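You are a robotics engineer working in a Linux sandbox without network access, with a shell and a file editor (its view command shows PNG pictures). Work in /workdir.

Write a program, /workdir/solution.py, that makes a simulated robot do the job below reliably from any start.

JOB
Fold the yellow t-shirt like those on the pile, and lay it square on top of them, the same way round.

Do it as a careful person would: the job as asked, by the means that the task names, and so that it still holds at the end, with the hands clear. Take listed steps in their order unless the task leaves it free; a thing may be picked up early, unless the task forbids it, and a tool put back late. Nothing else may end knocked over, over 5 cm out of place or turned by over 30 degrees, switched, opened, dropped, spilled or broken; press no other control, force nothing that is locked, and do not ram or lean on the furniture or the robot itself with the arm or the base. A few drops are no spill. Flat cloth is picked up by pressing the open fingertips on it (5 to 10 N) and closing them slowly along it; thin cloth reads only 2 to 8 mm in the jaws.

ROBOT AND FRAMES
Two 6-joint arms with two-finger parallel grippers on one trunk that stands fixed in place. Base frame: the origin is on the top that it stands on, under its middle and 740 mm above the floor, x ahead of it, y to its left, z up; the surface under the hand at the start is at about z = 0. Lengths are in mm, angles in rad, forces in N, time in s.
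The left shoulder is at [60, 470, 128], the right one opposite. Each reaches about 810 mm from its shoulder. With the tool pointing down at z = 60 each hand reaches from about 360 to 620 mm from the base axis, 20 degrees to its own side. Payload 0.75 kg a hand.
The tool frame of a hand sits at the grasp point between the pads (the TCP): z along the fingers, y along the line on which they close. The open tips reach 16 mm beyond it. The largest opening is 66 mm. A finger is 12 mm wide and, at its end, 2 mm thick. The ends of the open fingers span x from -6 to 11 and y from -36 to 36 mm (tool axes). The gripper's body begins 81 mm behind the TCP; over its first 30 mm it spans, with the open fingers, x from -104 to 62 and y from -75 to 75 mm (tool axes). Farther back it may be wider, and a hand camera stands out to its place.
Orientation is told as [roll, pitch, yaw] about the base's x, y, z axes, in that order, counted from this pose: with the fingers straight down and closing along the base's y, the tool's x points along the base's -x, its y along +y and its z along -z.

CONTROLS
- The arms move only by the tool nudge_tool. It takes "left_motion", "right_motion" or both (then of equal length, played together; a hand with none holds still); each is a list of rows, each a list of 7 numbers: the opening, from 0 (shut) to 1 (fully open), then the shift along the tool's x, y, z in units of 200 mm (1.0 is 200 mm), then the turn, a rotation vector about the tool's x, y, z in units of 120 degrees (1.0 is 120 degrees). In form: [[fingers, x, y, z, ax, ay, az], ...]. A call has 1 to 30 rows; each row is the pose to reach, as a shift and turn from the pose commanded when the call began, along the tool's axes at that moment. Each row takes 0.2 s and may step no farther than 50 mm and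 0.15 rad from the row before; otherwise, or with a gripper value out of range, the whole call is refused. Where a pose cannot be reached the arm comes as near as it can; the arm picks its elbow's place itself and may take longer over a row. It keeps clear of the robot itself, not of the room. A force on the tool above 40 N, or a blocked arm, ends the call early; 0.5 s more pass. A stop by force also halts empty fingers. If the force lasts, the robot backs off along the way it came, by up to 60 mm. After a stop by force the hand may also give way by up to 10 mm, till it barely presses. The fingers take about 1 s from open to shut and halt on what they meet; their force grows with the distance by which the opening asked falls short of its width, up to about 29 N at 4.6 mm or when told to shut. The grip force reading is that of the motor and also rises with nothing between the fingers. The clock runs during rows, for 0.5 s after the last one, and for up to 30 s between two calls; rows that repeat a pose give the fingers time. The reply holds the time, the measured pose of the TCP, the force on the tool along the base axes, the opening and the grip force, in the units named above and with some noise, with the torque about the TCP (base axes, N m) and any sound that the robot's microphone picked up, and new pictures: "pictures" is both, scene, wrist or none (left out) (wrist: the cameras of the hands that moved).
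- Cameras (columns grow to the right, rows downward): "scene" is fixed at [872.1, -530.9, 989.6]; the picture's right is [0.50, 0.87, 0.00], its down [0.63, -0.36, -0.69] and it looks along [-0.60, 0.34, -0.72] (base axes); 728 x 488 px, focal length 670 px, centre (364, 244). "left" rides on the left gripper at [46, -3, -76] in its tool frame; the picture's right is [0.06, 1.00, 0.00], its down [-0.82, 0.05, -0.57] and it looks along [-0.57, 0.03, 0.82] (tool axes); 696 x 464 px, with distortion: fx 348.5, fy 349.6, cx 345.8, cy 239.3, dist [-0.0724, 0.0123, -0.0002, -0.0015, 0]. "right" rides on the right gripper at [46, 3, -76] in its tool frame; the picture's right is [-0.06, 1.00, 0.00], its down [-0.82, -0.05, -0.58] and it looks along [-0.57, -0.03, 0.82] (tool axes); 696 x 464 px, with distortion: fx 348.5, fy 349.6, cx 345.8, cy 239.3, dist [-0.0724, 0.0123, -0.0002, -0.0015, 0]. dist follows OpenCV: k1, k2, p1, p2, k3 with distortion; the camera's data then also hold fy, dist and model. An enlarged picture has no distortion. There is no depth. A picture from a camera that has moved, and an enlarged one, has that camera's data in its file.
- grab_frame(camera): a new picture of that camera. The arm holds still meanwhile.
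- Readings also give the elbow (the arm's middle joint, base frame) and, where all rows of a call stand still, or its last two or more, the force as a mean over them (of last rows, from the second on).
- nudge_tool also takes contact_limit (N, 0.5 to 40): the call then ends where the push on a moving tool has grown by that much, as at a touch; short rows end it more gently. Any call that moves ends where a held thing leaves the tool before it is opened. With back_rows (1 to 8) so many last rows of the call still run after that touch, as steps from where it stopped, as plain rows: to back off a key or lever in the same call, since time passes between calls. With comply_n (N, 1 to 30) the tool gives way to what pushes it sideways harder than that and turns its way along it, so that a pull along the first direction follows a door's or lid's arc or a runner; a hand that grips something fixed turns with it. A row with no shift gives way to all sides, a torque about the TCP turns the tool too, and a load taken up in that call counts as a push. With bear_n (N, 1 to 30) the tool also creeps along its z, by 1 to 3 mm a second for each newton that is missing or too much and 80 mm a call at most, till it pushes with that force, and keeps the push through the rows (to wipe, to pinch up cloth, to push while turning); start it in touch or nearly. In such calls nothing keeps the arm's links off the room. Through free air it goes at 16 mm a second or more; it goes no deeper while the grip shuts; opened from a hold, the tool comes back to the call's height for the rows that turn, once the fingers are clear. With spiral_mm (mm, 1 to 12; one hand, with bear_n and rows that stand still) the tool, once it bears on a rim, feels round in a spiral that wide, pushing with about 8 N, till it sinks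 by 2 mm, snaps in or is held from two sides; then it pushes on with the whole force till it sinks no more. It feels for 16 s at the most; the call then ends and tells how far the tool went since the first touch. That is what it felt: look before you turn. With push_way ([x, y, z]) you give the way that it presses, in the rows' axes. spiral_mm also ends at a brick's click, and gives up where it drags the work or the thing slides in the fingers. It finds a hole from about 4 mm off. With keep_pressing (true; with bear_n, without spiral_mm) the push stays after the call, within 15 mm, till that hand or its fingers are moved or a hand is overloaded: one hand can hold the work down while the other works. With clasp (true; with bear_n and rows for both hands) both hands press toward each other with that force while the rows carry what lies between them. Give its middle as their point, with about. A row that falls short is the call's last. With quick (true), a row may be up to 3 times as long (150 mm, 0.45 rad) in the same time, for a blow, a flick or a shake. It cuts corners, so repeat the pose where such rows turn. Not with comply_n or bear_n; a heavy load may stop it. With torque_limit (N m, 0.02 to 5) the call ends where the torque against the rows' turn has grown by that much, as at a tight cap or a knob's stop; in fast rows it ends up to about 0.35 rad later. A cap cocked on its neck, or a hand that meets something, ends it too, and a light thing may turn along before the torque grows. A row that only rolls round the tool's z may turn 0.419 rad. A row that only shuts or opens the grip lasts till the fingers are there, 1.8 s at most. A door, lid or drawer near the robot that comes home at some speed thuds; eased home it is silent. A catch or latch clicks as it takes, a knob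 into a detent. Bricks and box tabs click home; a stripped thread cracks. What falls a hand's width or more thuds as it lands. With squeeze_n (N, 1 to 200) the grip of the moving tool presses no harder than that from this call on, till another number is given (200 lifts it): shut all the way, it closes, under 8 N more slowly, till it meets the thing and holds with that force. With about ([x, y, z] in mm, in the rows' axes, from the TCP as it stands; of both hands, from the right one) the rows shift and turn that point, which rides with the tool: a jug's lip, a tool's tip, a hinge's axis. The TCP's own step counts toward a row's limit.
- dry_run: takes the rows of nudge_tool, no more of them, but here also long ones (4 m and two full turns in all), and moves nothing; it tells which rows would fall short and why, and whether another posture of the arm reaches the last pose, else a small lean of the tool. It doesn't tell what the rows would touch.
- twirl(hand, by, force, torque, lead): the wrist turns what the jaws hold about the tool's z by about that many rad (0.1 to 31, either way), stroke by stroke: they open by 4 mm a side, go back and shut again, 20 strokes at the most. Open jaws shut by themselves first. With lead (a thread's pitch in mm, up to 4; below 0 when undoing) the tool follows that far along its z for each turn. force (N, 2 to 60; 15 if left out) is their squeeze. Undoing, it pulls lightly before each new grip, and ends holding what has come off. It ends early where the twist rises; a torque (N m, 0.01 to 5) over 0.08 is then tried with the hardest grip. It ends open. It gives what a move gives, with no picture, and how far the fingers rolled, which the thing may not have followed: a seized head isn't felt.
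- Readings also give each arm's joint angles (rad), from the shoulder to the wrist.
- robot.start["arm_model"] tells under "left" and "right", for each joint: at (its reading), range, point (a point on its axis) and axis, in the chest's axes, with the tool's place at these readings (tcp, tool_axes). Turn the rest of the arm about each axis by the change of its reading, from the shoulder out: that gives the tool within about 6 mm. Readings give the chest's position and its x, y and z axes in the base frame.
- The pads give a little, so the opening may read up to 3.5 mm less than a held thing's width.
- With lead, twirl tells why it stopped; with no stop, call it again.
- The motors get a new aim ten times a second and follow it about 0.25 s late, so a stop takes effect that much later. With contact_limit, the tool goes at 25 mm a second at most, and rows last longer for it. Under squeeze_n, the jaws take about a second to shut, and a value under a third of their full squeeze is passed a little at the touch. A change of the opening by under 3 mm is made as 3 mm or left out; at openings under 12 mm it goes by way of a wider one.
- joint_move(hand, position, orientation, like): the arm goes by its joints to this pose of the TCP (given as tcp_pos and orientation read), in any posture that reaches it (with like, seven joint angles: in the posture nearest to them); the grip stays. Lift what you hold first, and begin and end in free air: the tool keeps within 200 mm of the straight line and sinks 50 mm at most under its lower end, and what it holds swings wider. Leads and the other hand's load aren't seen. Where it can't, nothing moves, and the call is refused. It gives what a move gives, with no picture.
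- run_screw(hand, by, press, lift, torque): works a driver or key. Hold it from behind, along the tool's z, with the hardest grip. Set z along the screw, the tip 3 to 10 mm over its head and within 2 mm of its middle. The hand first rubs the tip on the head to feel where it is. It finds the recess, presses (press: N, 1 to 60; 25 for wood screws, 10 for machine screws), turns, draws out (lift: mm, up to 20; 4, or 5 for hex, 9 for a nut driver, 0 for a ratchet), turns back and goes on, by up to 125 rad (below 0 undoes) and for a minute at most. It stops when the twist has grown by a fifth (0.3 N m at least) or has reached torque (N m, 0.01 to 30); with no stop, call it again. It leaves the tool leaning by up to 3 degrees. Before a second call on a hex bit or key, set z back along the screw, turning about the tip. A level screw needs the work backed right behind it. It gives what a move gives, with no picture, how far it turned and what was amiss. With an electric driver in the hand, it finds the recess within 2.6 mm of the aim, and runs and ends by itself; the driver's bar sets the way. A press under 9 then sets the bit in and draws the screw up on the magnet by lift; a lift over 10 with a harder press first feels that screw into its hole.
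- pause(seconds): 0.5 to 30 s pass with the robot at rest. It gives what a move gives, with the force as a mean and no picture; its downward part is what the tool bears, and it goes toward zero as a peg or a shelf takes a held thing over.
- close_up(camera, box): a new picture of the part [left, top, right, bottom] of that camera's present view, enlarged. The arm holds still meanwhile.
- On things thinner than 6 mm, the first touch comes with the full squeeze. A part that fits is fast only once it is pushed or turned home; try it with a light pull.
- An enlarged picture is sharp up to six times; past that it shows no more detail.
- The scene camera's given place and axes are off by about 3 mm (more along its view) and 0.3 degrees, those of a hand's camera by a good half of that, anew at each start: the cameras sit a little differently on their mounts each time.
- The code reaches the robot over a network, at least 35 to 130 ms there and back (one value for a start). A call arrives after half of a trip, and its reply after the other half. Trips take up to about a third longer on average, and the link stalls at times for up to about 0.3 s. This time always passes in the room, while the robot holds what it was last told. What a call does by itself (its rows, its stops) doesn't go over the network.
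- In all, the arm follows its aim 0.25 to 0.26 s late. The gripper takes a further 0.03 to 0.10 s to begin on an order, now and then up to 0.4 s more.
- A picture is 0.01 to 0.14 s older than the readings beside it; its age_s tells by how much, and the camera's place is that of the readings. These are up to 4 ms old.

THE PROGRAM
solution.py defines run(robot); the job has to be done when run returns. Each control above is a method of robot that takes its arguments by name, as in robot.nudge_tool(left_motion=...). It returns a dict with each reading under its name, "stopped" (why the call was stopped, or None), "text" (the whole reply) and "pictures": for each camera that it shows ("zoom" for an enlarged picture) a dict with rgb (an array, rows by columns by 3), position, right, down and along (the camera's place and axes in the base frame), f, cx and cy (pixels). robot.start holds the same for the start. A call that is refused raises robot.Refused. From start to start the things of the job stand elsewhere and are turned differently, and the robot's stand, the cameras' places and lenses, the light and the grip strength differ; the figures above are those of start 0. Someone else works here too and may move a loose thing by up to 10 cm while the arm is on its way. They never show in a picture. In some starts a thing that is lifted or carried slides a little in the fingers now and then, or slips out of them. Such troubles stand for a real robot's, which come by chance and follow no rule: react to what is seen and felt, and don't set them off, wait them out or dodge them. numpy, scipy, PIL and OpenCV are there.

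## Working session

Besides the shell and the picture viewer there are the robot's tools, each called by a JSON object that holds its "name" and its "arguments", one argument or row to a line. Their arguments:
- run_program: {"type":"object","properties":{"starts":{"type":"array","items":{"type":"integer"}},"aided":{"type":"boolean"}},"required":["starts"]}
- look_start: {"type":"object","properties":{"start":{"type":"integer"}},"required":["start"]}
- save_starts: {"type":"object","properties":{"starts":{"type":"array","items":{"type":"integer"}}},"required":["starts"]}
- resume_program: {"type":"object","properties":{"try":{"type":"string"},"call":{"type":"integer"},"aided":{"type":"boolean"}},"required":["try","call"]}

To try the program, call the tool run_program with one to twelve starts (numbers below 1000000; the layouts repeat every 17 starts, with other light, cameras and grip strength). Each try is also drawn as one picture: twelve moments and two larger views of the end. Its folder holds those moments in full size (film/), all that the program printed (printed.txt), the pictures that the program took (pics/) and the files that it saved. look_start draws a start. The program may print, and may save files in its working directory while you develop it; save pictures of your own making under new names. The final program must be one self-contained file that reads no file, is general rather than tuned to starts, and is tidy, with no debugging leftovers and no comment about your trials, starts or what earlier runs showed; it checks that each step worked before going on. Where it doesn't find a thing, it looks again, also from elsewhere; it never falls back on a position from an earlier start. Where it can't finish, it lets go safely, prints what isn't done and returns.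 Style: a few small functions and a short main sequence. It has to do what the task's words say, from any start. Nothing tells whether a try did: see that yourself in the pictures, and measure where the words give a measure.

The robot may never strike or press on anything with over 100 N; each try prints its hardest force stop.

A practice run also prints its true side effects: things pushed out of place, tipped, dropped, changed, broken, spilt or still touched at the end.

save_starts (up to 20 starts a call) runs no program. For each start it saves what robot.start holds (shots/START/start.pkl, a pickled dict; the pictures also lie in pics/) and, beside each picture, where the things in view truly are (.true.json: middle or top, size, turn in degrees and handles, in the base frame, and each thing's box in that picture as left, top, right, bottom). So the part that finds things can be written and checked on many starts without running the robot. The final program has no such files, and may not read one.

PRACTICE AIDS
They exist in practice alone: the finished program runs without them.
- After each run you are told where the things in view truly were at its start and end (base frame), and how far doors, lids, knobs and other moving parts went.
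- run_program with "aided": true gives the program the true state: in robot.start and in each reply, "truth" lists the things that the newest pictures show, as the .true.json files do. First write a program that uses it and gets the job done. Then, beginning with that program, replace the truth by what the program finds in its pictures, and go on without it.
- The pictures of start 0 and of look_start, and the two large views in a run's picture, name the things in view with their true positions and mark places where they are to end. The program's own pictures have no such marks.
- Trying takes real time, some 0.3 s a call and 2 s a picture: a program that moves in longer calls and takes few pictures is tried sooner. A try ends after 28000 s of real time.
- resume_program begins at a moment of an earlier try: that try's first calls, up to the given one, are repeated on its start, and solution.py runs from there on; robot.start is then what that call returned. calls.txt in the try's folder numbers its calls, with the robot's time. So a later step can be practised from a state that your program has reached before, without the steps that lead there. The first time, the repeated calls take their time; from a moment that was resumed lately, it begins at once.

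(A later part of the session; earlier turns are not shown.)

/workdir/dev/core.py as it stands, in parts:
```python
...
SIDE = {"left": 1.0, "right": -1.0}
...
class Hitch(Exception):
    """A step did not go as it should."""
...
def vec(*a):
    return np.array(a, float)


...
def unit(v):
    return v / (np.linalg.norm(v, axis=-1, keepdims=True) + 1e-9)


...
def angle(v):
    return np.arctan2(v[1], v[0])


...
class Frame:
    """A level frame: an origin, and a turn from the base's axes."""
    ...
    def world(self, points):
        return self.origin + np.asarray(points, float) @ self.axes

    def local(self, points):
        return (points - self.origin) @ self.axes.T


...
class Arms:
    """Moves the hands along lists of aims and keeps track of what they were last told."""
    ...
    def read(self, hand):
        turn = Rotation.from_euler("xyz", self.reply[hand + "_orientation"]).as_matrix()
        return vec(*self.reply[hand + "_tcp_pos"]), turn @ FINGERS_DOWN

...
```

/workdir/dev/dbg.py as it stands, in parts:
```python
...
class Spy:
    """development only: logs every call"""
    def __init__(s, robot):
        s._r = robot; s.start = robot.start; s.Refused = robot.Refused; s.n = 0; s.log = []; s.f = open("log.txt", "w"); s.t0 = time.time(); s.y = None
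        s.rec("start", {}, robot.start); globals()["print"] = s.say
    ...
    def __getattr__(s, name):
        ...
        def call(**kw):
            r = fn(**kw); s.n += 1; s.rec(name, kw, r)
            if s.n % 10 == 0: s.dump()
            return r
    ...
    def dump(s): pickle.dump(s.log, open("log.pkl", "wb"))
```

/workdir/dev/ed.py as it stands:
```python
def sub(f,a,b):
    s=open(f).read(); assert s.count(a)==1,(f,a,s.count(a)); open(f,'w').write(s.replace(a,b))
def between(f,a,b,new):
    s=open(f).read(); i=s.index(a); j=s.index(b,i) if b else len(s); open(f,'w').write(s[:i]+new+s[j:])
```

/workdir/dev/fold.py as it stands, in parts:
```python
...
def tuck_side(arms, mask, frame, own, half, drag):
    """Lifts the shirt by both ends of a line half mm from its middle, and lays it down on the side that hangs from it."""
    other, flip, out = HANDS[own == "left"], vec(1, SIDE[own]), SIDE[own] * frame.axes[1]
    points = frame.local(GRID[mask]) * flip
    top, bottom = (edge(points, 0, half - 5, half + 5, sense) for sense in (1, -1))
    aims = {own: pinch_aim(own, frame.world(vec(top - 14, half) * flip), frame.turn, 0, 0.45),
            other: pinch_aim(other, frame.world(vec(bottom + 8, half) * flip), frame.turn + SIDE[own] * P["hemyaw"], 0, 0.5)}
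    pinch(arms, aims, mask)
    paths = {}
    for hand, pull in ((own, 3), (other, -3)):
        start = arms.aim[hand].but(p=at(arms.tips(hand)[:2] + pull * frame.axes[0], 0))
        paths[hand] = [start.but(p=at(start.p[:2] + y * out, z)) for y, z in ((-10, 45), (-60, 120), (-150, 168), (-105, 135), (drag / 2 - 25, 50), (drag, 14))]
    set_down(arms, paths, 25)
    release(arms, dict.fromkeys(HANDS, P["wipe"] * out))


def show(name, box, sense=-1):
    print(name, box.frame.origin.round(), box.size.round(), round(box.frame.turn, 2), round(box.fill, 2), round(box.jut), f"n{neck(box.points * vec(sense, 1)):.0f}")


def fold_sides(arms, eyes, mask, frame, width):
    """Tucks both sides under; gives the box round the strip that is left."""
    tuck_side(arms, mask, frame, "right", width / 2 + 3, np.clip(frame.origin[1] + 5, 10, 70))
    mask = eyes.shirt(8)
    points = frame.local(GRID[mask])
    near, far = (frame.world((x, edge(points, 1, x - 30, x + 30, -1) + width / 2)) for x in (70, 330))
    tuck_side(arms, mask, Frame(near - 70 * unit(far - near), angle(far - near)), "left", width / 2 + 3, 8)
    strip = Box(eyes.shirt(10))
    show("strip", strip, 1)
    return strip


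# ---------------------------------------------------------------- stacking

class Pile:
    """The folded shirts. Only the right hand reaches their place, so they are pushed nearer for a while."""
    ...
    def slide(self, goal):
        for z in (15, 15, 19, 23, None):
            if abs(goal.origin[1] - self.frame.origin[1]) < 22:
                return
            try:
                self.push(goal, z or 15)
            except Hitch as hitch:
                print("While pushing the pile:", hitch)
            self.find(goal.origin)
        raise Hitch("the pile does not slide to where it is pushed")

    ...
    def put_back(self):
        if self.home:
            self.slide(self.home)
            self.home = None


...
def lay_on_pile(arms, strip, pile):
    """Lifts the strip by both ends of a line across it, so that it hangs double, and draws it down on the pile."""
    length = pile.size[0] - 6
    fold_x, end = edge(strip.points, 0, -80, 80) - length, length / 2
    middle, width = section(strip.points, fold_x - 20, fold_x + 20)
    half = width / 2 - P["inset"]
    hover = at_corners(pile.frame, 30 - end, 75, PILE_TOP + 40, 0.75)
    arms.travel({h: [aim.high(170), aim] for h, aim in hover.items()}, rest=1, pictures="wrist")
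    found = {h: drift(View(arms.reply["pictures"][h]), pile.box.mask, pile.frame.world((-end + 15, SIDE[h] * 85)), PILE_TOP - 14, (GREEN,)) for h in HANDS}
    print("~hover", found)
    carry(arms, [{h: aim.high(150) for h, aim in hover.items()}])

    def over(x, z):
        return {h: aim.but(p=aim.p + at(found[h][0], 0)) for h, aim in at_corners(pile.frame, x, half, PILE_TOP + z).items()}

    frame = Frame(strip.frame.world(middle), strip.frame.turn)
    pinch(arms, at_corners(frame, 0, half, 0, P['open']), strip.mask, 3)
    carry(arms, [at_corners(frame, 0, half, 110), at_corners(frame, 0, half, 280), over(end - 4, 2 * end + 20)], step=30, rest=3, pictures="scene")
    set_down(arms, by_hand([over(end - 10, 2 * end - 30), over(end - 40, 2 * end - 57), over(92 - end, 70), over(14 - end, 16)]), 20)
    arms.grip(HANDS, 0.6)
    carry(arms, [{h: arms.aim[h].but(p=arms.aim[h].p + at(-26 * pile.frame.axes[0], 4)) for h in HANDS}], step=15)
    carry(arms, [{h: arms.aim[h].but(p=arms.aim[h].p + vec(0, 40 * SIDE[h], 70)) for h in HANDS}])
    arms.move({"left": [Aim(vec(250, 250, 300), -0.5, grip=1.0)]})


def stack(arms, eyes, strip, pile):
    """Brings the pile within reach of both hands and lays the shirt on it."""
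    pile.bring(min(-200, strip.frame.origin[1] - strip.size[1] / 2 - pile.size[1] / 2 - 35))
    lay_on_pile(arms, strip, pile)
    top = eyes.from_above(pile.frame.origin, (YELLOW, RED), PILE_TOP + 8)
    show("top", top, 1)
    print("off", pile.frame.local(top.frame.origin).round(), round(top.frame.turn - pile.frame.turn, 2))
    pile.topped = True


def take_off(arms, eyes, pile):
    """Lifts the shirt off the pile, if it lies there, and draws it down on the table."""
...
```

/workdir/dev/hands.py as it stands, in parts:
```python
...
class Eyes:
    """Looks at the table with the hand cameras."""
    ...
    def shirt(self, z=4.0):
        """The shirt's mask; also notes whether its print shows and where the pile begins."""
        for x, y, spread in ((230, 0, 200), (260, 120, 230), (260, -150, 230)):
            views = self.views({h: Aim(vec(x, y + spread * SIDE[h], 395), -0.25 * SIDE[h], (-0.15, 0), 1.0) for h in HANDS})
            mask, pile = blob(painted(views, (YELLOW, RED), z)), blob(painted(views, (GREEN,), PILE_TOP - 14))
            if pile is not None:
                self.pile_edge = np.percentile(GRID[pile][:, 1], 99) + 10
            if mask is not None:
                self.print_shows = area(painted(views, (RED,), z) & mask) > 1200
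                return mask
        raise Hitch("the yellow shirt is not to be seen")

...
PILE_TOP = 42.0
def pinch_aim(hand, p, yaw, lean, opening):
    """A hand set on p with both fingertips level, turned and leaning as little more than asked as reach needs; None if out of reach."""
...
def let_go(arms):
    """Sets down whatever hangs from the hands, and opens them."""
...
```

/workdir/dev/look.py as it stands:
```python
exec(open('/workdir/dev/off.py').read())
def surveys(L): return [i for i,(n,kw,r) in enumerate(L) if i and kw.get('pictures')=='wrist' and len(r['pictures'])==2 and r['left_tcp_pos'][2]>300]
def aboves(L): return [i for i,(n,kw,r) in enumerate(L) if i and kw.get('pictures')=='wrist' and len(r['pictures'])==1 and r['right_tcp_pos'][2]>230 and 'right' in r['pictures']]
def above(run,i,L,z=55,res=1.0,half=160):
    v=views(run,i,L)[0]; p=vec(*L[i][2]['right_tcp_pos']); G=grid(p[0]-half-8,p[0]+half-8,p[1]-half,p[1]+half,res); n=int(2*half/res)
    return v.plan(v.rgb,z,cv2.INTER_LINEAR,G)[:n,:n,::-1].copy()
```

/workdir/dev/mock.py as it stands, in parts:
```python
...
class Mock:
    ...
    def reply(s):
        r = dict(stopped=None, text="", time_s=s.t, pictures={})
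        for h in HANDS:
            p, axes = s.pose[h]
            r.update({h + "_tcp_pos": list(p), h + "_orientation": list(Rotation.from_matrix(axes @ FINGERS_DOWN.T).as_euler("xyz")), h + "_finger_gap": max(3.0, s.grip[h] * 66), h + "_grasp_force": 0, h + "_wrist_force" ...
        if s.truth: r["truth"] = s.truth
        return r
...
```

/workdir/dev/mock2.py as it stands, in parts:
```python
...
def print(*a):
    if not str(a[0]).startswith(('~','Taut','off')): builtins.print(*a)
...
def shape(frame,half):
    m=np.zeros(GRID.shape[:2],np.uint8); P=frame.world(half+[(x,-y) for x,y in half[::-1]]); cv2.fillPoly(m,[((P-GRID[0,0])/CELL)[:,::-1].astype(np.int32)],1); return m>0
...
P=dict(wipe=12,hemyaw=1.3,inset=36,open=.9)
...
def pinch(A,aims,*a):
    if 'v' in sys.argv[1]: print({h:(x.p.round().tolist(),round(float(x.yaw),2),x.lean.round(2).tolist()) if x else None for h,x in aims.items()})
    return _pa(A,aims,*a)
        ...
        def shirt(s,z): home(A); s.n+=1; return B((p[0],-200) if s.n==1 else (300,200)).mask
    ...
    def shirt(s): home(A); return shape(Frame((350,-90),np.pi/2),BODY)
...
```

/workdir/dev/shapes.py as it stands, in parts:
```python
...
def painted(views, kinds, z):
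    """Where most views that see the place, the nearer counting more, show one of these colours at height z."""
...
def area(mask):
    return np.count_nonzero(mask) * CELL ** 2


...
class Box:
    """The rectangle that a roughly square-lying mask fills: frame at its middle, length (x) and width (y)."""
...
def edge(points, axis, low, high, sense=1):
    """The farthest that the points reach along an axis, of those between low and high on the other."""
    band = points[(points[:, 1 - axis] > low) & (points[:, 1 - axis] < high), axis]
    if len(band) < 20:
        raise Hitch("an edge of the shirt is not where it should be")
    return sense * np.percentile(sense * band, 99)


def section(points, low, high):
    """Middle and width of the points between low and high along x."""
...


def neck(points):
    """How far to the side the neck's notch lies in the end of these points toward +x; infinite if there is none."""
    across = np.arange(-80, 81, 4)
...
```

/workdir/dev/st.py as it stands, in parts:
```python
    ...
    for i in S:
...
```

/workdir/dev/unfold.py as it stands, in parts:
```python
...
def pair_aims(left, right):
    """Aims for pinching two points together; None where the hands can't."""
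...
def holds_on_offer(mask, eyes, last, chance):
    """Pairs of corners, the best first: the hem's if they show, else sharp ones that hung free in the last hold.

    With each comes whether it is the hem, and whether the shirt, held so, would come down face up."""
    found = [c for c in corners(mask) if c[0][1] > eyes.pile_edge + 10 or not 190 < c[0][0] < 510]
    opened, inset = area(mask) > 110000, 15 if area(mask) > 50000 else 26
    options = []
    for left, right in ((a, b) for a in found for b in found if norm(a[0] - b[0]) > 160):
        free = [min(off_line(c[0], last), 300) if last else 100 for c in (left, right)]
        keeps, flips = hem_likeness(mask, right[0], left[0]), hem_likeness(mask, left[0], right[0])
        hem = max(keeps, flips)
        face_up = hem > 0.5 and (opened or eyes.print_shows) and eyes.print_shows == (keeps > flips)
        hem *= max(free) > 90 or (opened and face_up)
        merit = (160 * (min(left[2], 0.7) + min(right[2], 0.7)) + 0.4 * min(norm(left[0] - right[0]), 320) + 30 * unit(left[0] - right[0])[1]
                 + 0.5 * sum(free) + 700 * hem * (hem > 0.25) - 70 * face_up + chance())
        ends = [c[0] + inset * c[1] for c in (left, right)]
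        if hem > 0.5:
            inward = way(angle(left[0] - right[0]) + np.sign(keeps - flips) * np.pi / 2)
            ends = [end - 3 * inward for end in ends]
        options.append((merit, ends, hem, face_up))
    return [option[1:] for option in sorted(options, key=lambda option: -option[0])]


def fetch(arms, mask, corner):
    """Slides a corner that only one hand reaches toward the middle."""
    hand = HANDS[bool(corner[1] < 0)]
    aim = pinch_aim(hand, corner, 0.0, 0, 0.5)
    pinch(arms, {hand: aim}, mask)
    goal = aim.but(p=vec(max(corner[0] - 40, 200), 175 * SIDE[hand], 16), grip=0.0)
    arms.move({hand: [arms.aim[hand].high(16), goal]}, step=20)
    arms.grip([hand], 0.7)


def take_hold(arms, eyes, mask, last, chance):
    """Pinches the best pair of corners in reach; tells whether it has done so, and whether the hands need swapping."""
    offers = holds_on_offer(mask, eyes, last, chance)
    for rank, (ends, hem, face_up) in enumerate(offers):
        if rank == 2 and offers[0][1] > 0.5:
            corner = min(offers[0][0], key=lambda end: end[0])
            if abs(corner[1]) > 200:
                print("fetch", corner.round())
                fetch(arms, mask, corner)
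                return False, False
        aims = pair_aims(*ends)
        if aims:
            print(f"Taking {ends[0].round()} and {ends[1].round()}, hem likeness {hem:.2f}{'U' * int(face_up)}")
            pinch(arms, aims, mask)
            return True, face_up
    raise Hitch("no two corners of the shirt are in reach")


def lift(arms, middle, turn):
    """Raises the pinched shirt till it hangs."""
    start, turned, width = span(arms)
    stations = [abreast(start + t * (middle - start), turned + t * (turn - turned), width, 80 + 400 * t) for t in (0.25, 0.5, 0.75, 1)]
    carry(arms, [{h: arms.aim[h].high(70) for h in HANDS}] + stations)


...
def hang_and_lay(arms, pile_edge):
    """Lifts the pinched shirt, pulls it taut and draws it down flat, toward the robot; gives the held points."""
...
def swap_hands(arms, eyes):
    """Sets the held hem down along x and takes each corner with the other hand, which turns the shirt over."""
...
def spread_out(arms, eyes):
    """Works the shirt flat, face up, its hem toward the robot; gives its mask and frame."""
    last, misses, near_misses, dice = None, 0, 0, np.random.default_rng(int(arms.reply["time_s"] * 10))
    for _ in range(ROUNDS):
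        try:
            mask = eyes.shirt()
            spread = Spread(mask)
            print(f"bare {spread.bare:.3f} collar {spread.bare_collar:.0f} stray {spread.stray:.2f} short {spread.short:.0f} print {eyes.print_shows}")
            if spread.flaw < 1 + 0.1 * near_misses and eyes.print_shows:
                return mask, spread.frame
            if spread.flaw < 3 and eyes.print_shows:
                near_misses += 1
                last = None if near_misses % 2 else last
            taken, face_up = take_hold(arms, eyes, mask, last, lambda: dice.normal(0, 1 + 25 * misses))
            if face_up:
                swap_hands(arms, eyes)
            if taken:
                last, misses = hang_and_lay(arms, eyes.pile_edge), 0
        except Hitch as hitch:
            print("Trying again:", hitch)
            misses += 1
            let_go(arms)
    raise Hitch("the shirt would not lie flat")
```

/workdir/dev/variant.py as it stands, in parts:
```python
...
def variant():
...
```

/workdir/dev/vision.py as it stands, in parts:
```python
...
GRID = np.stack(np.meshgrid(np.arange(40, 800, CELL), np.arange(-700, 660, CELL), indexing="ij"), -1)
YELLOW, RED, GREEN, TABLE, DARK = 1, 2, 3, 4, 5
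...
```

View /tmp/m.png

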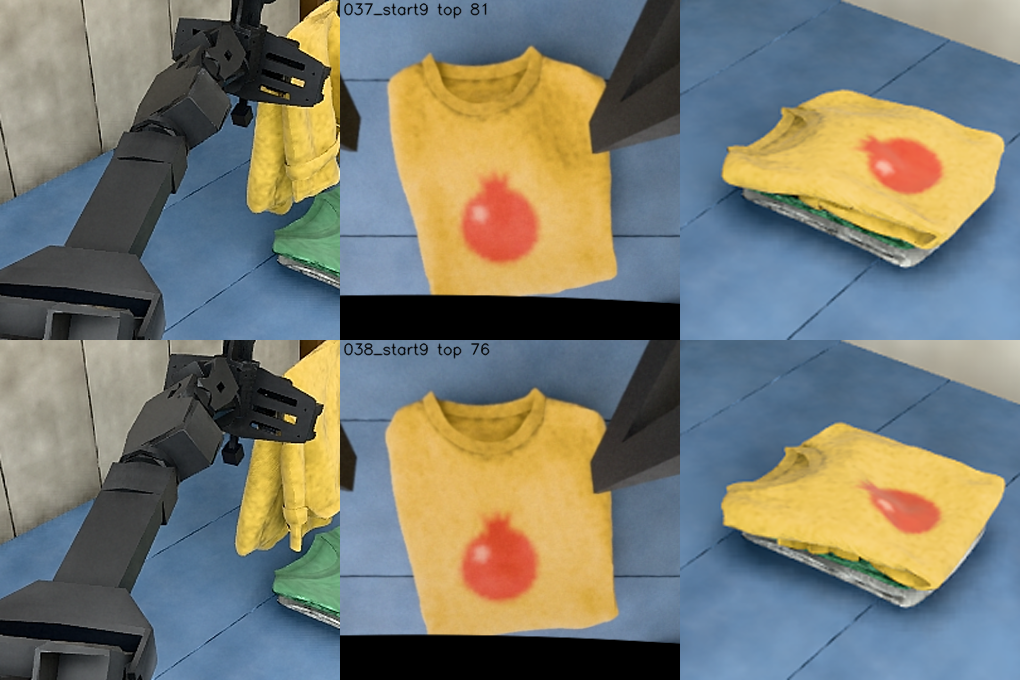

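```bash
cd /workdir/dev; cat > /tmp/e.py <<'EOF'
from ed import *
sub('hands.py',"((230, 0, 200),","((200, 0, 200),")
sub('hands.py',"also notes whether its print shows and where the pile begins","also notes where its print shows and where the pile begins")
sub('hands.py',"                self.print_shows = area(painted(views, (RED,), z) & mask) > 1200\n",
"                red = painted(views, (RED,), z) & mask\n                self.print_shows = area(red) > 1200\n                self.chest = np.median(GRID[red if self.print_shows else mask], axis=0)\n")
between('unfold.py',"def fetch","def lift",'''def take_hold(arms, eyes, mask, last, chance):
    """Pinches the best pair of corners in reach; tells whether the hands need swapping."""
    for ends, hem, wrong_way in holds_on_offer(mask, eyes, last, chance):
        aims = pair_aims(*ends)
        if aims:
            print(f"Taking {ends[0].round()} and {ends[1].round()}, hem likeness {hem:.2f}{'U' * int(wrong_way)}")
            pinch(arms, aims, mask)
            return wrong_way
    raise Hitch("no two corners of the shirt are in reach")


''')
between('unfold.py',"            taken, face_up = take_hold","        except Hitch",'''            if take_hold(arms, eyes, mask, last, lambda: dice.normal(0, 1 + 25 * misses)):
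                swap_hands(arms, eyes)
            last, misses = hang_and_lay(arms, eyes.pile_edge), 0
''')
s=open('unfold.py').read().replace("face_up","wrong_way").replace("would come down face up","would come down face down"); open('unfold.py','w').write(s)
sub('fold.py','''other: pinch_aim(other, frame.world(vec(bottom + 8, half) * flip), frame.turn + SIDE[own] * P["hemyaw"], 0, 0.5)}''',
'''other: pinch_aim(other, frame.world(vec(bottom + P["hem"][0], half) * flip), frame.turn + SIDE[own] * P["hem"][1], 0, P["hem"][2])}''')
between('fold.py',"def fold_sides","\n\n# ---------------------------------------------------------------- stacking",'''def middle_line(mask, frame, half_hem, chest):
    """The frame from the middle of the hem toward the neck, reckoned from the shirt's left side."""
    hem = frame.world((70, edge(frame.local(GRID[mask]), 1, 40, 100) - half_hem))
    rough = Frame(hem, angle(chest - hem))
    aside = neck(rough.local(GRID[mask]))
    print("~line", round(half_hem), round(aside, 1))
    along = unit(rough.world((350, aside if abs(aside) < 30 else 0)) - hem)
    return Frame(hem - 70 * along, angle(along))


def fold_sides(arms, eyes, mask, frame, width):
    """Tucks both sides under; gives the box round the strip that is left."""
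    half_hem = section(frame.local(GRID[mask]), 40, 100)[1] / 2
    for hand, drag in (("right", np.clip(frame.origin[1] + 5, 5, 70)), ("left", 0)):
        frame = middle_line(mask, frame, half_hem, eyes.chest)
        tuck_side(arms, mask, frame, hand, width / 2, drag)
        mask = eyes.shirt(8)
    strip = Box(mask)
    show("strip", strip, 1)
    return strip
''')
sub('fold.py','''    middle, width = section(strip.points, fold_x - 20, fold_x + 20)
    half = width / 2 - P["inset"]
''','''    (middle, width), (ahead, _) = (section(strip.points, fold_x + x - 20, fold_x + x + 20) for x in (0, 150))
    half = width / 2 - 32
''')
sub('fold.py',"Frame(strip.frame.world(middle), strip.frame.turn)","Frame(strip.frame.world(middle), strip.frame.turn + angle(ahead - middle))")
sub('fold.py',"P['open']","0.9")
sub('fold.py',"over(14 - end, 16)","over(25 - end, 16)")
sub('fold.py',"(YELLOW, RED), PILE_TOP + 8)\n    show","(YELLOW, RED), PILE_TOP + 16)\n    show")
sub('dbg.py',"            r = fn(**kw); s.n += 1","            if s.log[-1][2].get('time_s', 0) > s.cap: s.dump(); raise SystemExit\n            r = fn(**kw); s.n += 1")
sub('dbg.py',"s.y = None","s.cap = 1e9")
EOF
PYTHONPATH=. python3 /tmp/e.py
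cat > f5.py <<'EOF'
ROUNDS = 12
VAR = [dict(hem=h, wipe=w) for h, w in (((8, 1.3, 0.5), 0), ((20, 0, 0.6), 0), ((20, 0, 0.6), 8), ((8, 1.3, 0.5), 8))]
def run(robot):
    global P
    S = Spy(robot); S.cap = 450; arms = Arms(S); eyes = Eyes(arms); print(eyes.seams); pile = None
    try:
        while arms.reply["time_s"] < 330:
            try:
                if pile:
                    take_off(arms, eyes, pile); pile.put_back()
                mask, frame = spread_out(arms, eyes)
                k = variant() % len(VAR); P = VAR[k]; print("V", k, "@", S.n)
                pile = pile or Pile(arms, eyes)
                stack(arms, eyes, fold_sides(arms, eyes, mask, frame, pile.size[1] - 2), pile)
            except Hitch as h:
                print("END", h); let_go(arms)
        if pile: pile.put_back()
    except (Hitch, SystemExit) as h: print("END", h)
    finally: S.dump()
EOF
sed -i 's/^P=dict.*/P=dict(wipe=0,hem=(20,0,.6))/' mock2.py; python3 mock2.py fv; python3 mock2.py p; python3 mock2.py u
rm -rf lock; mkdir lock; ./b.sh core.py vision.py shapes.py hands.py unfold.py fold.py dbg.py variant.py f5.py; python3 -m pyflakes ../solution.py 2>/dev/null | head
```

```text
-- fold (185, 15)
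{'right': ([574.0, -81.0, 0.0], 0.0, [0.4, 0.0]), 'left': ([208.0, -81.0, 0.0], 0.0, [-0.1, -0.0])}
{'left': ([574.0, 96.0, 0.0], 0.0, [0.3, 0.0]), 'right': ([208.0, 96.0, 0.0], -0.1, [-0.1, 0.01])}
-- fold (170, 65)
{'right': ([560.0, -31.0, 0.0], 0.0, [0.5, 0.0]), 'left': ([194.0, -31.0, 0.0], 0.0, [-0.1, -0.0])}
{'left': ([560.0, 96.0, 0.0], -0.0, [0.3, -0.0]), 'right': ([194.0, 96.0, 0.0], -0.1, [-0.2, 0.02])}
-- fold (205, 30)
{'right': ([594.0, -66.0, 0.0], 0.0, [0.5, 0.0]), 'left': ([228.0, -66.0, 0.0], -0.0, [0.0, -0.0])}
{'left': ([594.0, 96.0, 0.0], 0.0, [0.4, 0.0]), 'right': ([228.0, 96.0, 0.0], -0.4, [-0.09, 0.04])}
-- pile (321, -485)
-- pile (371, -485)
-- pile (371, -335)
-- pile (321, -285)
-- hold (260, -70) (260, -220)
-- hold (380, 130) (330, 0)
-- hold (170, 150) (170, -150)
-- hold (200, -60) (490, -60)
-- hold (490, -40) (200, -60)
call 4 left low 1 [480. -41.  17.] [-1.06, 1.13, 0.54, 0.67, 1.21, 1.85]
call 5 left low 0 [480. -41.   2.] [-1.06, 1.15, 0.56, 0.68, 1.18, 1.83]
call 6 near 3 [484.  -9. 129.] [213. -74. 131.]
-- hold (610, 150) (610, -150)
-- hold (600, 250) (550, -230)
-- hold (600, 200) (500, 60)
-- swap
call 10 near 2 [469. -62. 158.] [ 203. -108.  162.]
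built
```

{"name": "run_program", "arguments": {
  "starts": [300,301,302,303,304,305,306,307,308,309,310,311],
  "aided": true
}}

```text
start 300: the program ran to its end; ended at 450 s after 174 calls; force stops 0; side effects: child tee is still touched; picture: runs/039_start300/film.png
truly, at the start (base frame, mm): yellow t-shirt middle [339.0, -167.0, 22.0], its own corners (two of the hem, then the upper outer ends) [[305.0, -211.0, 3.0], [340.0, -160.0, 2.0], [397.0, -207.0, 1.0], [247.0, -85.0, 2.0]], the middle of its top edge [364.0, -115.0, 2.0], 21% lying open; folded green t-shirt middle [371.0, -485.0, 31.0], turned -89.0 degrees; folded white t-shirt middle [370.0, -493.0, 10.0], turned -91.0 degrees
truly, at the end (base frame, mm): yellow t-shirt middle [643.0, -10.0, 303.0], its own corners (two of the hem, then the upper outer ends) [[625.0, 177.0, 140.0], [617.0, -40.0, 53.0], [582.0, -141.0, 269.0], [632.0, 176.0, 472.0]], the middle of its top edge [636.0, -107.0, 469.0], 14% lying open

start 301: the program ran to its end; ended at 451 s after 164 calls; force stops 0; side effects: none; picture: runs/039_start301/film.png
truly, at the start (base frame, mm): yellow t-shirt middle [381.0, -156.0, 22.0], its own corners (two of the hem, then the upper outer ends) [[336.0, -189.0, 3.0], [384.0, -149.0, 2.0], [425.0, -210.0, 1.0], [314.0, -52.0, 2.0]], the middle of its top edge [419.0, -112.0, 2.0], 22% lying open; folded green t-shirt middle [371.0, -485.0, 31.0], turned -89.0 degrees; folded white t-shirt middle [370.0, -493.0, 10.0], turned -91.0 degrees
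truly, at the end (base frame, mm): yellow t-shirt middle [397.0, 15.0, 6.0], its own corners (two of the hem, then the upper outer ends) [[182.0, 163.0, 17.0], [193.0, -129.0, 19.0], [521.0, -172.0, 13.0], [462.0, 210.0, 1.0]], the middle of its top edge [589.0, 8.0, 3.0], 87% lying open

start 302: the program ran to its end; ended at 395 s after 141 calls; force stops 0; side effects: none; picture: runs/039_start302/film.png
truly, at the start (base frame, mm): yellow t-shirt middle [367.0, -168.0, 22.0], its own corners (two of the hem, then the upper outer ends) [[326.0, -206.0, 3.0], [369.0, -161.0, 2.0], [417.0, -217.0, 1.0], [289.0, -73.0, 2.0]], the middle of its top edge [400.0, -121.0, 2.0], 21% lying open; folded green t-shirt middle [321.0, -485.0, 31.0], turned -89.0 degrees; folded white t-shirt middle [320.0, -493.0, 10.0], turned -91.0 degrees; wicker basket middle [590.0, 380.0, 35.0], turned -6.0 degrees
truly, at the end (base frame, mm): yellow t-shirt middle [307.0, -494.0, 49.0], its own corners (two of the hem, then the upper outer ends) [[400.0, -395.0, 2.0], [357.0, -601.0, 8.0], [372.0, -583.0, 47.0], [347.0, -460.0, 56.0]], the middle of its top edge [408.0, -477.0, 44.0], 34% lying open; folded green t-shirt middle [314.0, -499.0, 31.0], turned -95.0 degrees; folded white t-shirt middle [314.0, -499.0, 10.0], turned -97.0 degrees

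start 303: the program ran to its end; ended at 453 s after 165 calls; force stops 0; side effects: tee pile was pushed out of place; child tee is still touched; picture: runs/039_start303/film.png
truly, at the start (base frame, mm): yellow t-shirt middle [329.0, -153.0, 22.0], its own corners (two of the hem, then the upper outer ends) [[278.0, -175.0, 3.0], [334.0, -148.0, 2.0], [360.0, -216.0, 1.0], [289.0, -37.0, 2.0]], the middle of its top edge [376.0, -119.0, 2.0], 22% lying open; folded green t-shirt middle [321.0, -485.0, 31.0], turned -89.0 degrees; folded white t-shirt middle [320.0, -493.0, 10.0], turned -91.0 degrees
truly, at the end (base frame, mm): yellow t-shirt middle [431.0, 18.0, 9.0], its own corners (two of the hem, then the upper outer ends) [[239.0, 99.0, 2.0], [262.0, -123.0, 2.0], [521.0, 64.0, 1.0], [535.0, 12.0, 5.0]], the middle of its top edge [597.0, 14.0, 2.0], 48% lying open; folded green t-shirt middle [330.0, -244.0, 31.0], turned -88.0 degrees; folded white t-shirt middle [335.0, -243.0, 10.0], turned -88.0 degrees; wicker basket middle [590.0, 380.0, 35.0], turned -6.0 degrees

start 304: the program ran to its end; ended at 453 s after 176 calls; force stops 0; side effects: child tee is still touched; picture: runs/039_start304/film.png
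truly, at the start (base frame, mm): yellow t-shirt middle [313.0, 64.0, 22.0], its own corners (two of the hem, then the upper outer ends) [[261.0, 43.0, 3.0], [318.0, 69.0, 2.0], [342.0, 0.0, 1.0], [276.0, 181.0, 2.0]], the middle of its top edge [361.0, 96.0, 2.0], 22% lying open; folded green t-shirt middle [321.0, -335.0, 31.0], turned -89.0 degrees; folded white t-shirt middle [320.0, -343.0, 10.0], turned -91.0 degrees
truly, at the end (base frame, mm): yellow t-shirt middle [408.0, -1.0, 7.0], its own corners (two of the hem, then the upper outer ends) [[215.0, 171.0, 35.0], [207.0, -121.0, 43.0], [484.0, -146.0, 1.0], [507.0, 204.0, 1.0]], the middle of its top edge [596.0, -8.0, 9.0], 85% lying open; folded green t-shirt middle [330.0, -329.0, 31.0], turned -86.0 degrees; folded white t-shirt middle [332.0, -332.0, 10.0], turned -88.0 degrees

start 305: the program ran to its end; ended at 447 s after 163 calls; force stops 0; side effects: none; picture: runs/039_start305/film.png
truly, at the start (base frame, mm): yellow t-shirt middle [386.0, -5.0, 22.0], its own corners (two of the hem, then the upper outer ends) [[334.0, -25.0, 3.0], [391.0, 0.0, 2.0], [415.0, -69.0, 1.0], [350.0, 112.0, 2.0]], the middle of its top edge [434.0, 27.0, 2.0], 22% lying open; folded green t-shirt middle [321.0, -335.0, 31.0], turned -89.0 degrees; folded white t-shirt middle [320.0, -343.0, 10.0], turned -91.0 degrees
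truly, at the end (base frame, mm): yellow t-shirt middle [296.0, -346.0, 53.0], its own corners (two of the hem, then the upper outer ends) [[336.0, -290.0, 50.0], [346.0, -446.0, 47.0], [334.0, -403.0, 63.0], [354.0, -258.0, 29.0]], the middle of its top edge [400.0, -374.0, 44.0], 33% lying open; folded green t-shirt middle [315.0, -350.0, 31.0], turned -93.0 degrees; folded white t-shirt middle [315.0, -351.0, 10.0], turned -96.0 degrees

start 306: the program ran to its end; ended at 453 s after 168 calls; force stops 0; side effects: none; picture: runs/039_start306/film.png
truly, at the start (base frame, mm): yellow t-shirt middle [262.0, -155.0, 22.0], its own corners (two of the hem, then the upper outer ends) [[236.0, -204.0, 3.0], [261.0, -148.0, 2.0], [325.0, -184.0, 1.0], [156.0, -91.0, 2.0]], the middle of its top edge [276.0, -99.0, 2.0], 22% lying open; folded green t-shirt middle [321.0, -485.0, 31.0], turned -89.0 degrees; wicker basket middle [590.0, 380.0, 35.0], turned -6.0 degrees; folded white t-shirt middle [320.0, -493.0, 10.0], turned -91.0 degrees
truly, at the end (base frame, mm): yellow t-shirt middle [398.0, -5.0, 6.0], its own corners (two of the hem, then the upper outer ends) [[186.0, 155.0, 27.0], [207.0, -134.0, 14.0], [509.0, -231.0, 8.0], [504.0, 162.0, 1.0]], the middle of its top edge [584.0, -9.0, 2.0], 84% lying open

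start 307: the program ran to its end; ended at 452 s after 166 calls; force stops 0; side effects: none; picture: runs/039_start307/film.png
truly, at the start (base frame, mm): yellow t-shirt middle [349.0, 70.0, 22.0], its own corners (two of the hem, then the upper outer ends) [[330.0, 18.0, 3.0], [348.0, 77.0, 2.0], [416.0, 49.0, 1.0], [237.0, 121.0, 2.0]], the middle of its top edge [357.0, 127.0, 2.0], 22% lying open; folded green t-shirt middle [371.0, -285.0, 31.0], turned -89.0 degrees; folded white t-shirt middle [370.0, -293.0, 10.0], turned -91.0 degrees
truly, at the end (base frame, mm): yellow t-shirt middle [365.0, 45.0, 10.0], its own corners (two of the hem, then the upper outer ends) [[209.0, -75.0, 7.0], [493.0, -91.0, 13.0], [550.0, 67.0, 1.0], [148.0, 118.0, 3.0]], the middle of its top edge [393.0, 176.0, 6.0], 57% lying open; folded green t-shirt middle [371.0, -285.0, 31.0], turned -89.0 degrees; folded white t-shirt middle [370.0, -293.0, 10.0], turned -91.0 degrees

start 308: the program ran to its end; ended at 451 s after 170 calls; force stops 0; side effects: child tee is still touched; picture: runs/039_start308/film.png
truly, at the start (base frame, mm): yellow t-shirt middle [309.0, -148.0, 22.0], its own corners (two of the hem, then the upper outer ends) [[260.0, -175.0, 3.0], [313.0, -142.0, 2.0], [346.0, -208.0, 1.0], [258.0, -36.0, 2.0]], the middle of its top edge [353.0, -110.0, 2.0], 22% lying open; folded green t-shirt middle [321.0, -485.0, 31.0], turned -89.0 degrees; folded white t-shirt middle [320.0, -493.0, 10.0], turned -91.0 degrees; wicker basket middle [590.0, 380.0, 35.0], turned -6.0 degrees
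truly, at the end (base frame, mm): yellow t-shirt middle [408.0, 27.0, 373.0], its own corners (two of the hem, then the upper outer ends) [[410.0, -123.0, 160.0], [411.0, 173.0, 165.0], [411.0, 287.0, 476.0], [406.0, -231.0, 462.0]], the middle of its top edge [454.0, 31.0, 436.0], 19% lying open

start 309: the program ran to its end; ended at 452 s after 167 calls; force stops 0; side effects: child tee is still touched; picture: runs/039_start309/film.png
truly, at the start (base frame, mm): yellow t-shirt middle [286.0, -7.0, 22.0], its own corners (two of the hem, then the upper outer ends) [[253.0, -51.0, 3.0], [287.0, 0.0, 2.0], [344.0, -47.0, 1.0], [194.0, 74.0, 2.0]], the middle of its top edge [310.0, 45.0, 2.0], 22% lying open; folded green t-shirt middle [321.0, -335.0, 31.0], turned -89.0 degrees; folded white t-shirt middle [320.0, -343.0, 10.0], turned -91.0 degrees
truly, at the end (base frame, mm): yellow t-shirt middle [391.0, 6.0, 5.0], its own corners (two of the hem, then the upper outer ends) [[194.0, 154.0, 31.0], [166.0, -136.0, 20.0], [498.0, -210.0, 6.0], [474.0, 166.0, 1.0]], the middle of its top edge [581.0, 8.0, 2.0], 89% lying open; folded green t-shirt middle [321.0, -335.0, 31.0], turned -92.0 degrees; folded white t-shirt middle [321.0, -343.0, 10.0], turned -94.0 degrees

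start 310: the program ran to its end; ended at 426 s after 161 calls; force stops 0; side effects: none; picture: runs/039_start310/film.png
truly, at the start (base frame, mm): yellow t-shirt middle [271.0, -46.0, 22.0], its own corners (two of the hem, then the upper outer ends) [[220.0, -70.0, 3.0], [275.0, -40.0, 2.0], [304.0, -108.0, 1.0], [227.0, 69.0, 2.0]], the middle of its top edge [317.0, -11.0, 2.0], 22% lying open; folded green t-shirt middle [321.0, -385.0, 31.0], turned -89.0 degrees; folded white t-shirt middle [320.0, -393.0, 10.0], turned -91.0 degrees
truly, at the end (base frame, mm): yellow t-shirt middle [316.0, -383.0, 61.0], its own corners (two of the hem, then the upper outer ends) [[352.0, -279.0, 37.0], [365.0, -406.0, 43.0], [354.0, -387.0, 66.0], [369.0, -376.0, 71.0]], the middle of its top edge [403.0, -384.0, 45.0], 26% lying open; folded green t-shirt middle [330.0, -384.0, 31.0], turned -89.0 degrees; folded white t-shirt middle [331.0, -383.0, 10.0], turned -90.0 degrees

start 311: the program ran to its end; ended at 454 s after 170 calls; force stops 1, the hardest at 40 N; side effects: child tee is still touched; picture: runs/039_start311/film.png
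truly, at the start (base frame, mm): yellow t-shirt middle [363.0, -119.0, 22.0], its own corners (two of the hem, then the upper outer ends) [[333.0, -166.0, 3.0], [363.0, -112.0, 2.0], [424.0, -153.0, 1.0], [264.0, -46.0, 2.0]], the middle of its top edge [383.0, -64.0, 2.0], 22% lying open; folded green t-shirt middle [321.0, -485.0, 31.0], turned -89.0 degrees; folded white t-shirt middle [320.0, -493.0, 10.0], turned -91.0 degrees
truly, at the end (base frame, mm): yellow t-shirt middle [427.0, 12.0, 10.0], its own corners (two of the hem, then the upper outer ends) [[235.0, 73.0, 5.0], [282.0, -87.0, 16.0], [526.0, -119.0, 18.0], [535.0, 150.0, 16.0]], the middle of its top edge [560.0, 28.0, 4.0], 64% lying open; folded white t-shirt middle [331.0, -469.0, 10.0], turned -86.0 degrees; folded green t-shirt middle [331.0, -492.0, 31.0], turned -87.0 degrees
```

```bash
cd /workdir/dev; python3 sum.py 039 | cut -c1-700
```

```text
300: |h00 mLT208 |p h04T293 |1.0 h09T304 |0.4p V 0@42 strip[414 213] 0.05 0.95 13 n-9 top[206 224] -0.09 0.92 13 n-42 off [-3 -3] -0.09 |p h00T352 |p h09U !124:the hem is out of reach |h05T265 |h00 mR !150:held-r |h02T361 |p h00T330 END
301: |h00T298 |p h00T329 |h04T301 |0.4p V 1@43 strip[423 224] 0.03 0.99 12 n14 top[189 227] 0.02 0.92 11 n53 off [-8 4] -0.05 |p h00T357 |p h03T270 |2.3p h03T302 |2.1p h00T380 |h09T312 |0.5p V 1@164 END
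302: |h00T396 |p h07U !30:the hem is out of reach |h09T258 |h09T300 |4.8p h02T367 |h00T340 |p h09T300 |0.6p V 0@100 strip[406 236] -0.03 0.97 24 n10 top[207 225] 0.12 0.96 13 n24 off [-1 4] 0.05
303: |h00T321 |p h00T292 |3.6p h00T454 |h08T340 |0.5p V 2@57 strip[427 227] -0.03 1.0 12 n19 top[199 221] 0.03 0.98 12 n53 off [-4 -1] -0.02 |p h02T334 |p h09T324 |0.6p V 3@138 strip[421 228] 0.1 0.92 28 n-12 END
304: |h00 mRT196 |h01T486 |h00T325 |2.1 h10T289 |1.5p h09T294 |0.6p V 2@72 strip[419 198] -0.05 1.0 12 n3 top[196 210] 0.23 0.97 8 n1 off [-4 5] 0.05 |h00T390 |h00T305 |3.9 h03T286 |1.2p h10T283 END
305: |h00T223 |h02T453 |p h00T222 |h00T452 |h04T369 |h00T231 |p h04T348 |p h02T295 |h08T283 |0.7p V 2@122 strip[404 217] 0.14 0.98 13 n-37 top[206 219] 0.17 0.96 7 n-30 off [-11 3] 0.05
306: |h00T382 |p h00T374 |h09U !45:the hem is out of reach |p h09T277 |0.5p V 1@62 strip[428 196] 0.05 1.0 12 n3 top[199 210] 0.17 0.98 11 n15 off [-6 1] 0.0 |p h00T379 |h00T482 |h00T332 |h09T278 |2.4p h09 END
307: |h00T378 |p h00T368 |h00T224 |4.4p h00T417 |h00T239 |h03T245 |h02T272 |4.0p h03T307 |3.3 h09UT313 |3.3p h06UT372 |p h10U END
308: |h00T363 |h10T285 |2.9p h10T303 |1.4p h00T426 |h10T289 |1.9p h10T294 |0.7p V 3@82 strip[412 197] 0.07 0.99 18 n-4 top[203 216] 0.09 0.93 15 n-22 off [-2 6] 0.05 |p h00T348 |p h00T481 |h00T487 END
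309: |h00T380 |p h00T349 |h09UT311 |0.7p V 0@55 strip[419 214] 0.0 0.96 25 n13 top[208 197] 0.1 0.98 9 n1 off [-6 -3] 0.03 |p h03T425 |p h00T363 |h09T294 |2.8p h09T301 |0.6p V 0@164 END
310: |h00T209 |h06T464 |p h00T332 |4.0 h06T268 |4.6p h00T332 |3.0 h09T288 |3.3p h02T297 |h00T288 |2.0p h10T293 |0.5p V 1@119 strip[425 206] -0.14 0.94 19 n19 top[190 198] 0.14 0.96 8 n-2 off [-6 -3] 0.03
311: |h00T383 |p h00T361 |h09UT307 |0.6p V 3@55 strip[415 213] 0.03 0.94 27 n18 top[204 211] 0.17 0.98 11 n-3 off [-1 -1] 0.02 While pushing the pile: force-r |h00T282 |h00T391 |p h00T214 |h00T167 |h00 END
```

```bash
cd /workdir/dev; rm -f /tmp/m.png; N=4 R=2.4 python3 st.py 039 300 301 302 303 304 305 306 308 309 310 311 303.1; python3 - <<'EOF'
import cv2,numpy as np
m=cv2.imread('/tmp/m.png'); h=m.shape[0]//2; cv2.imwrite('/tmp/m.png',np.hstack([m[:h],m[h:]])); print(m.shape)
EOF
```

```text
(2604, 936, 3)
```

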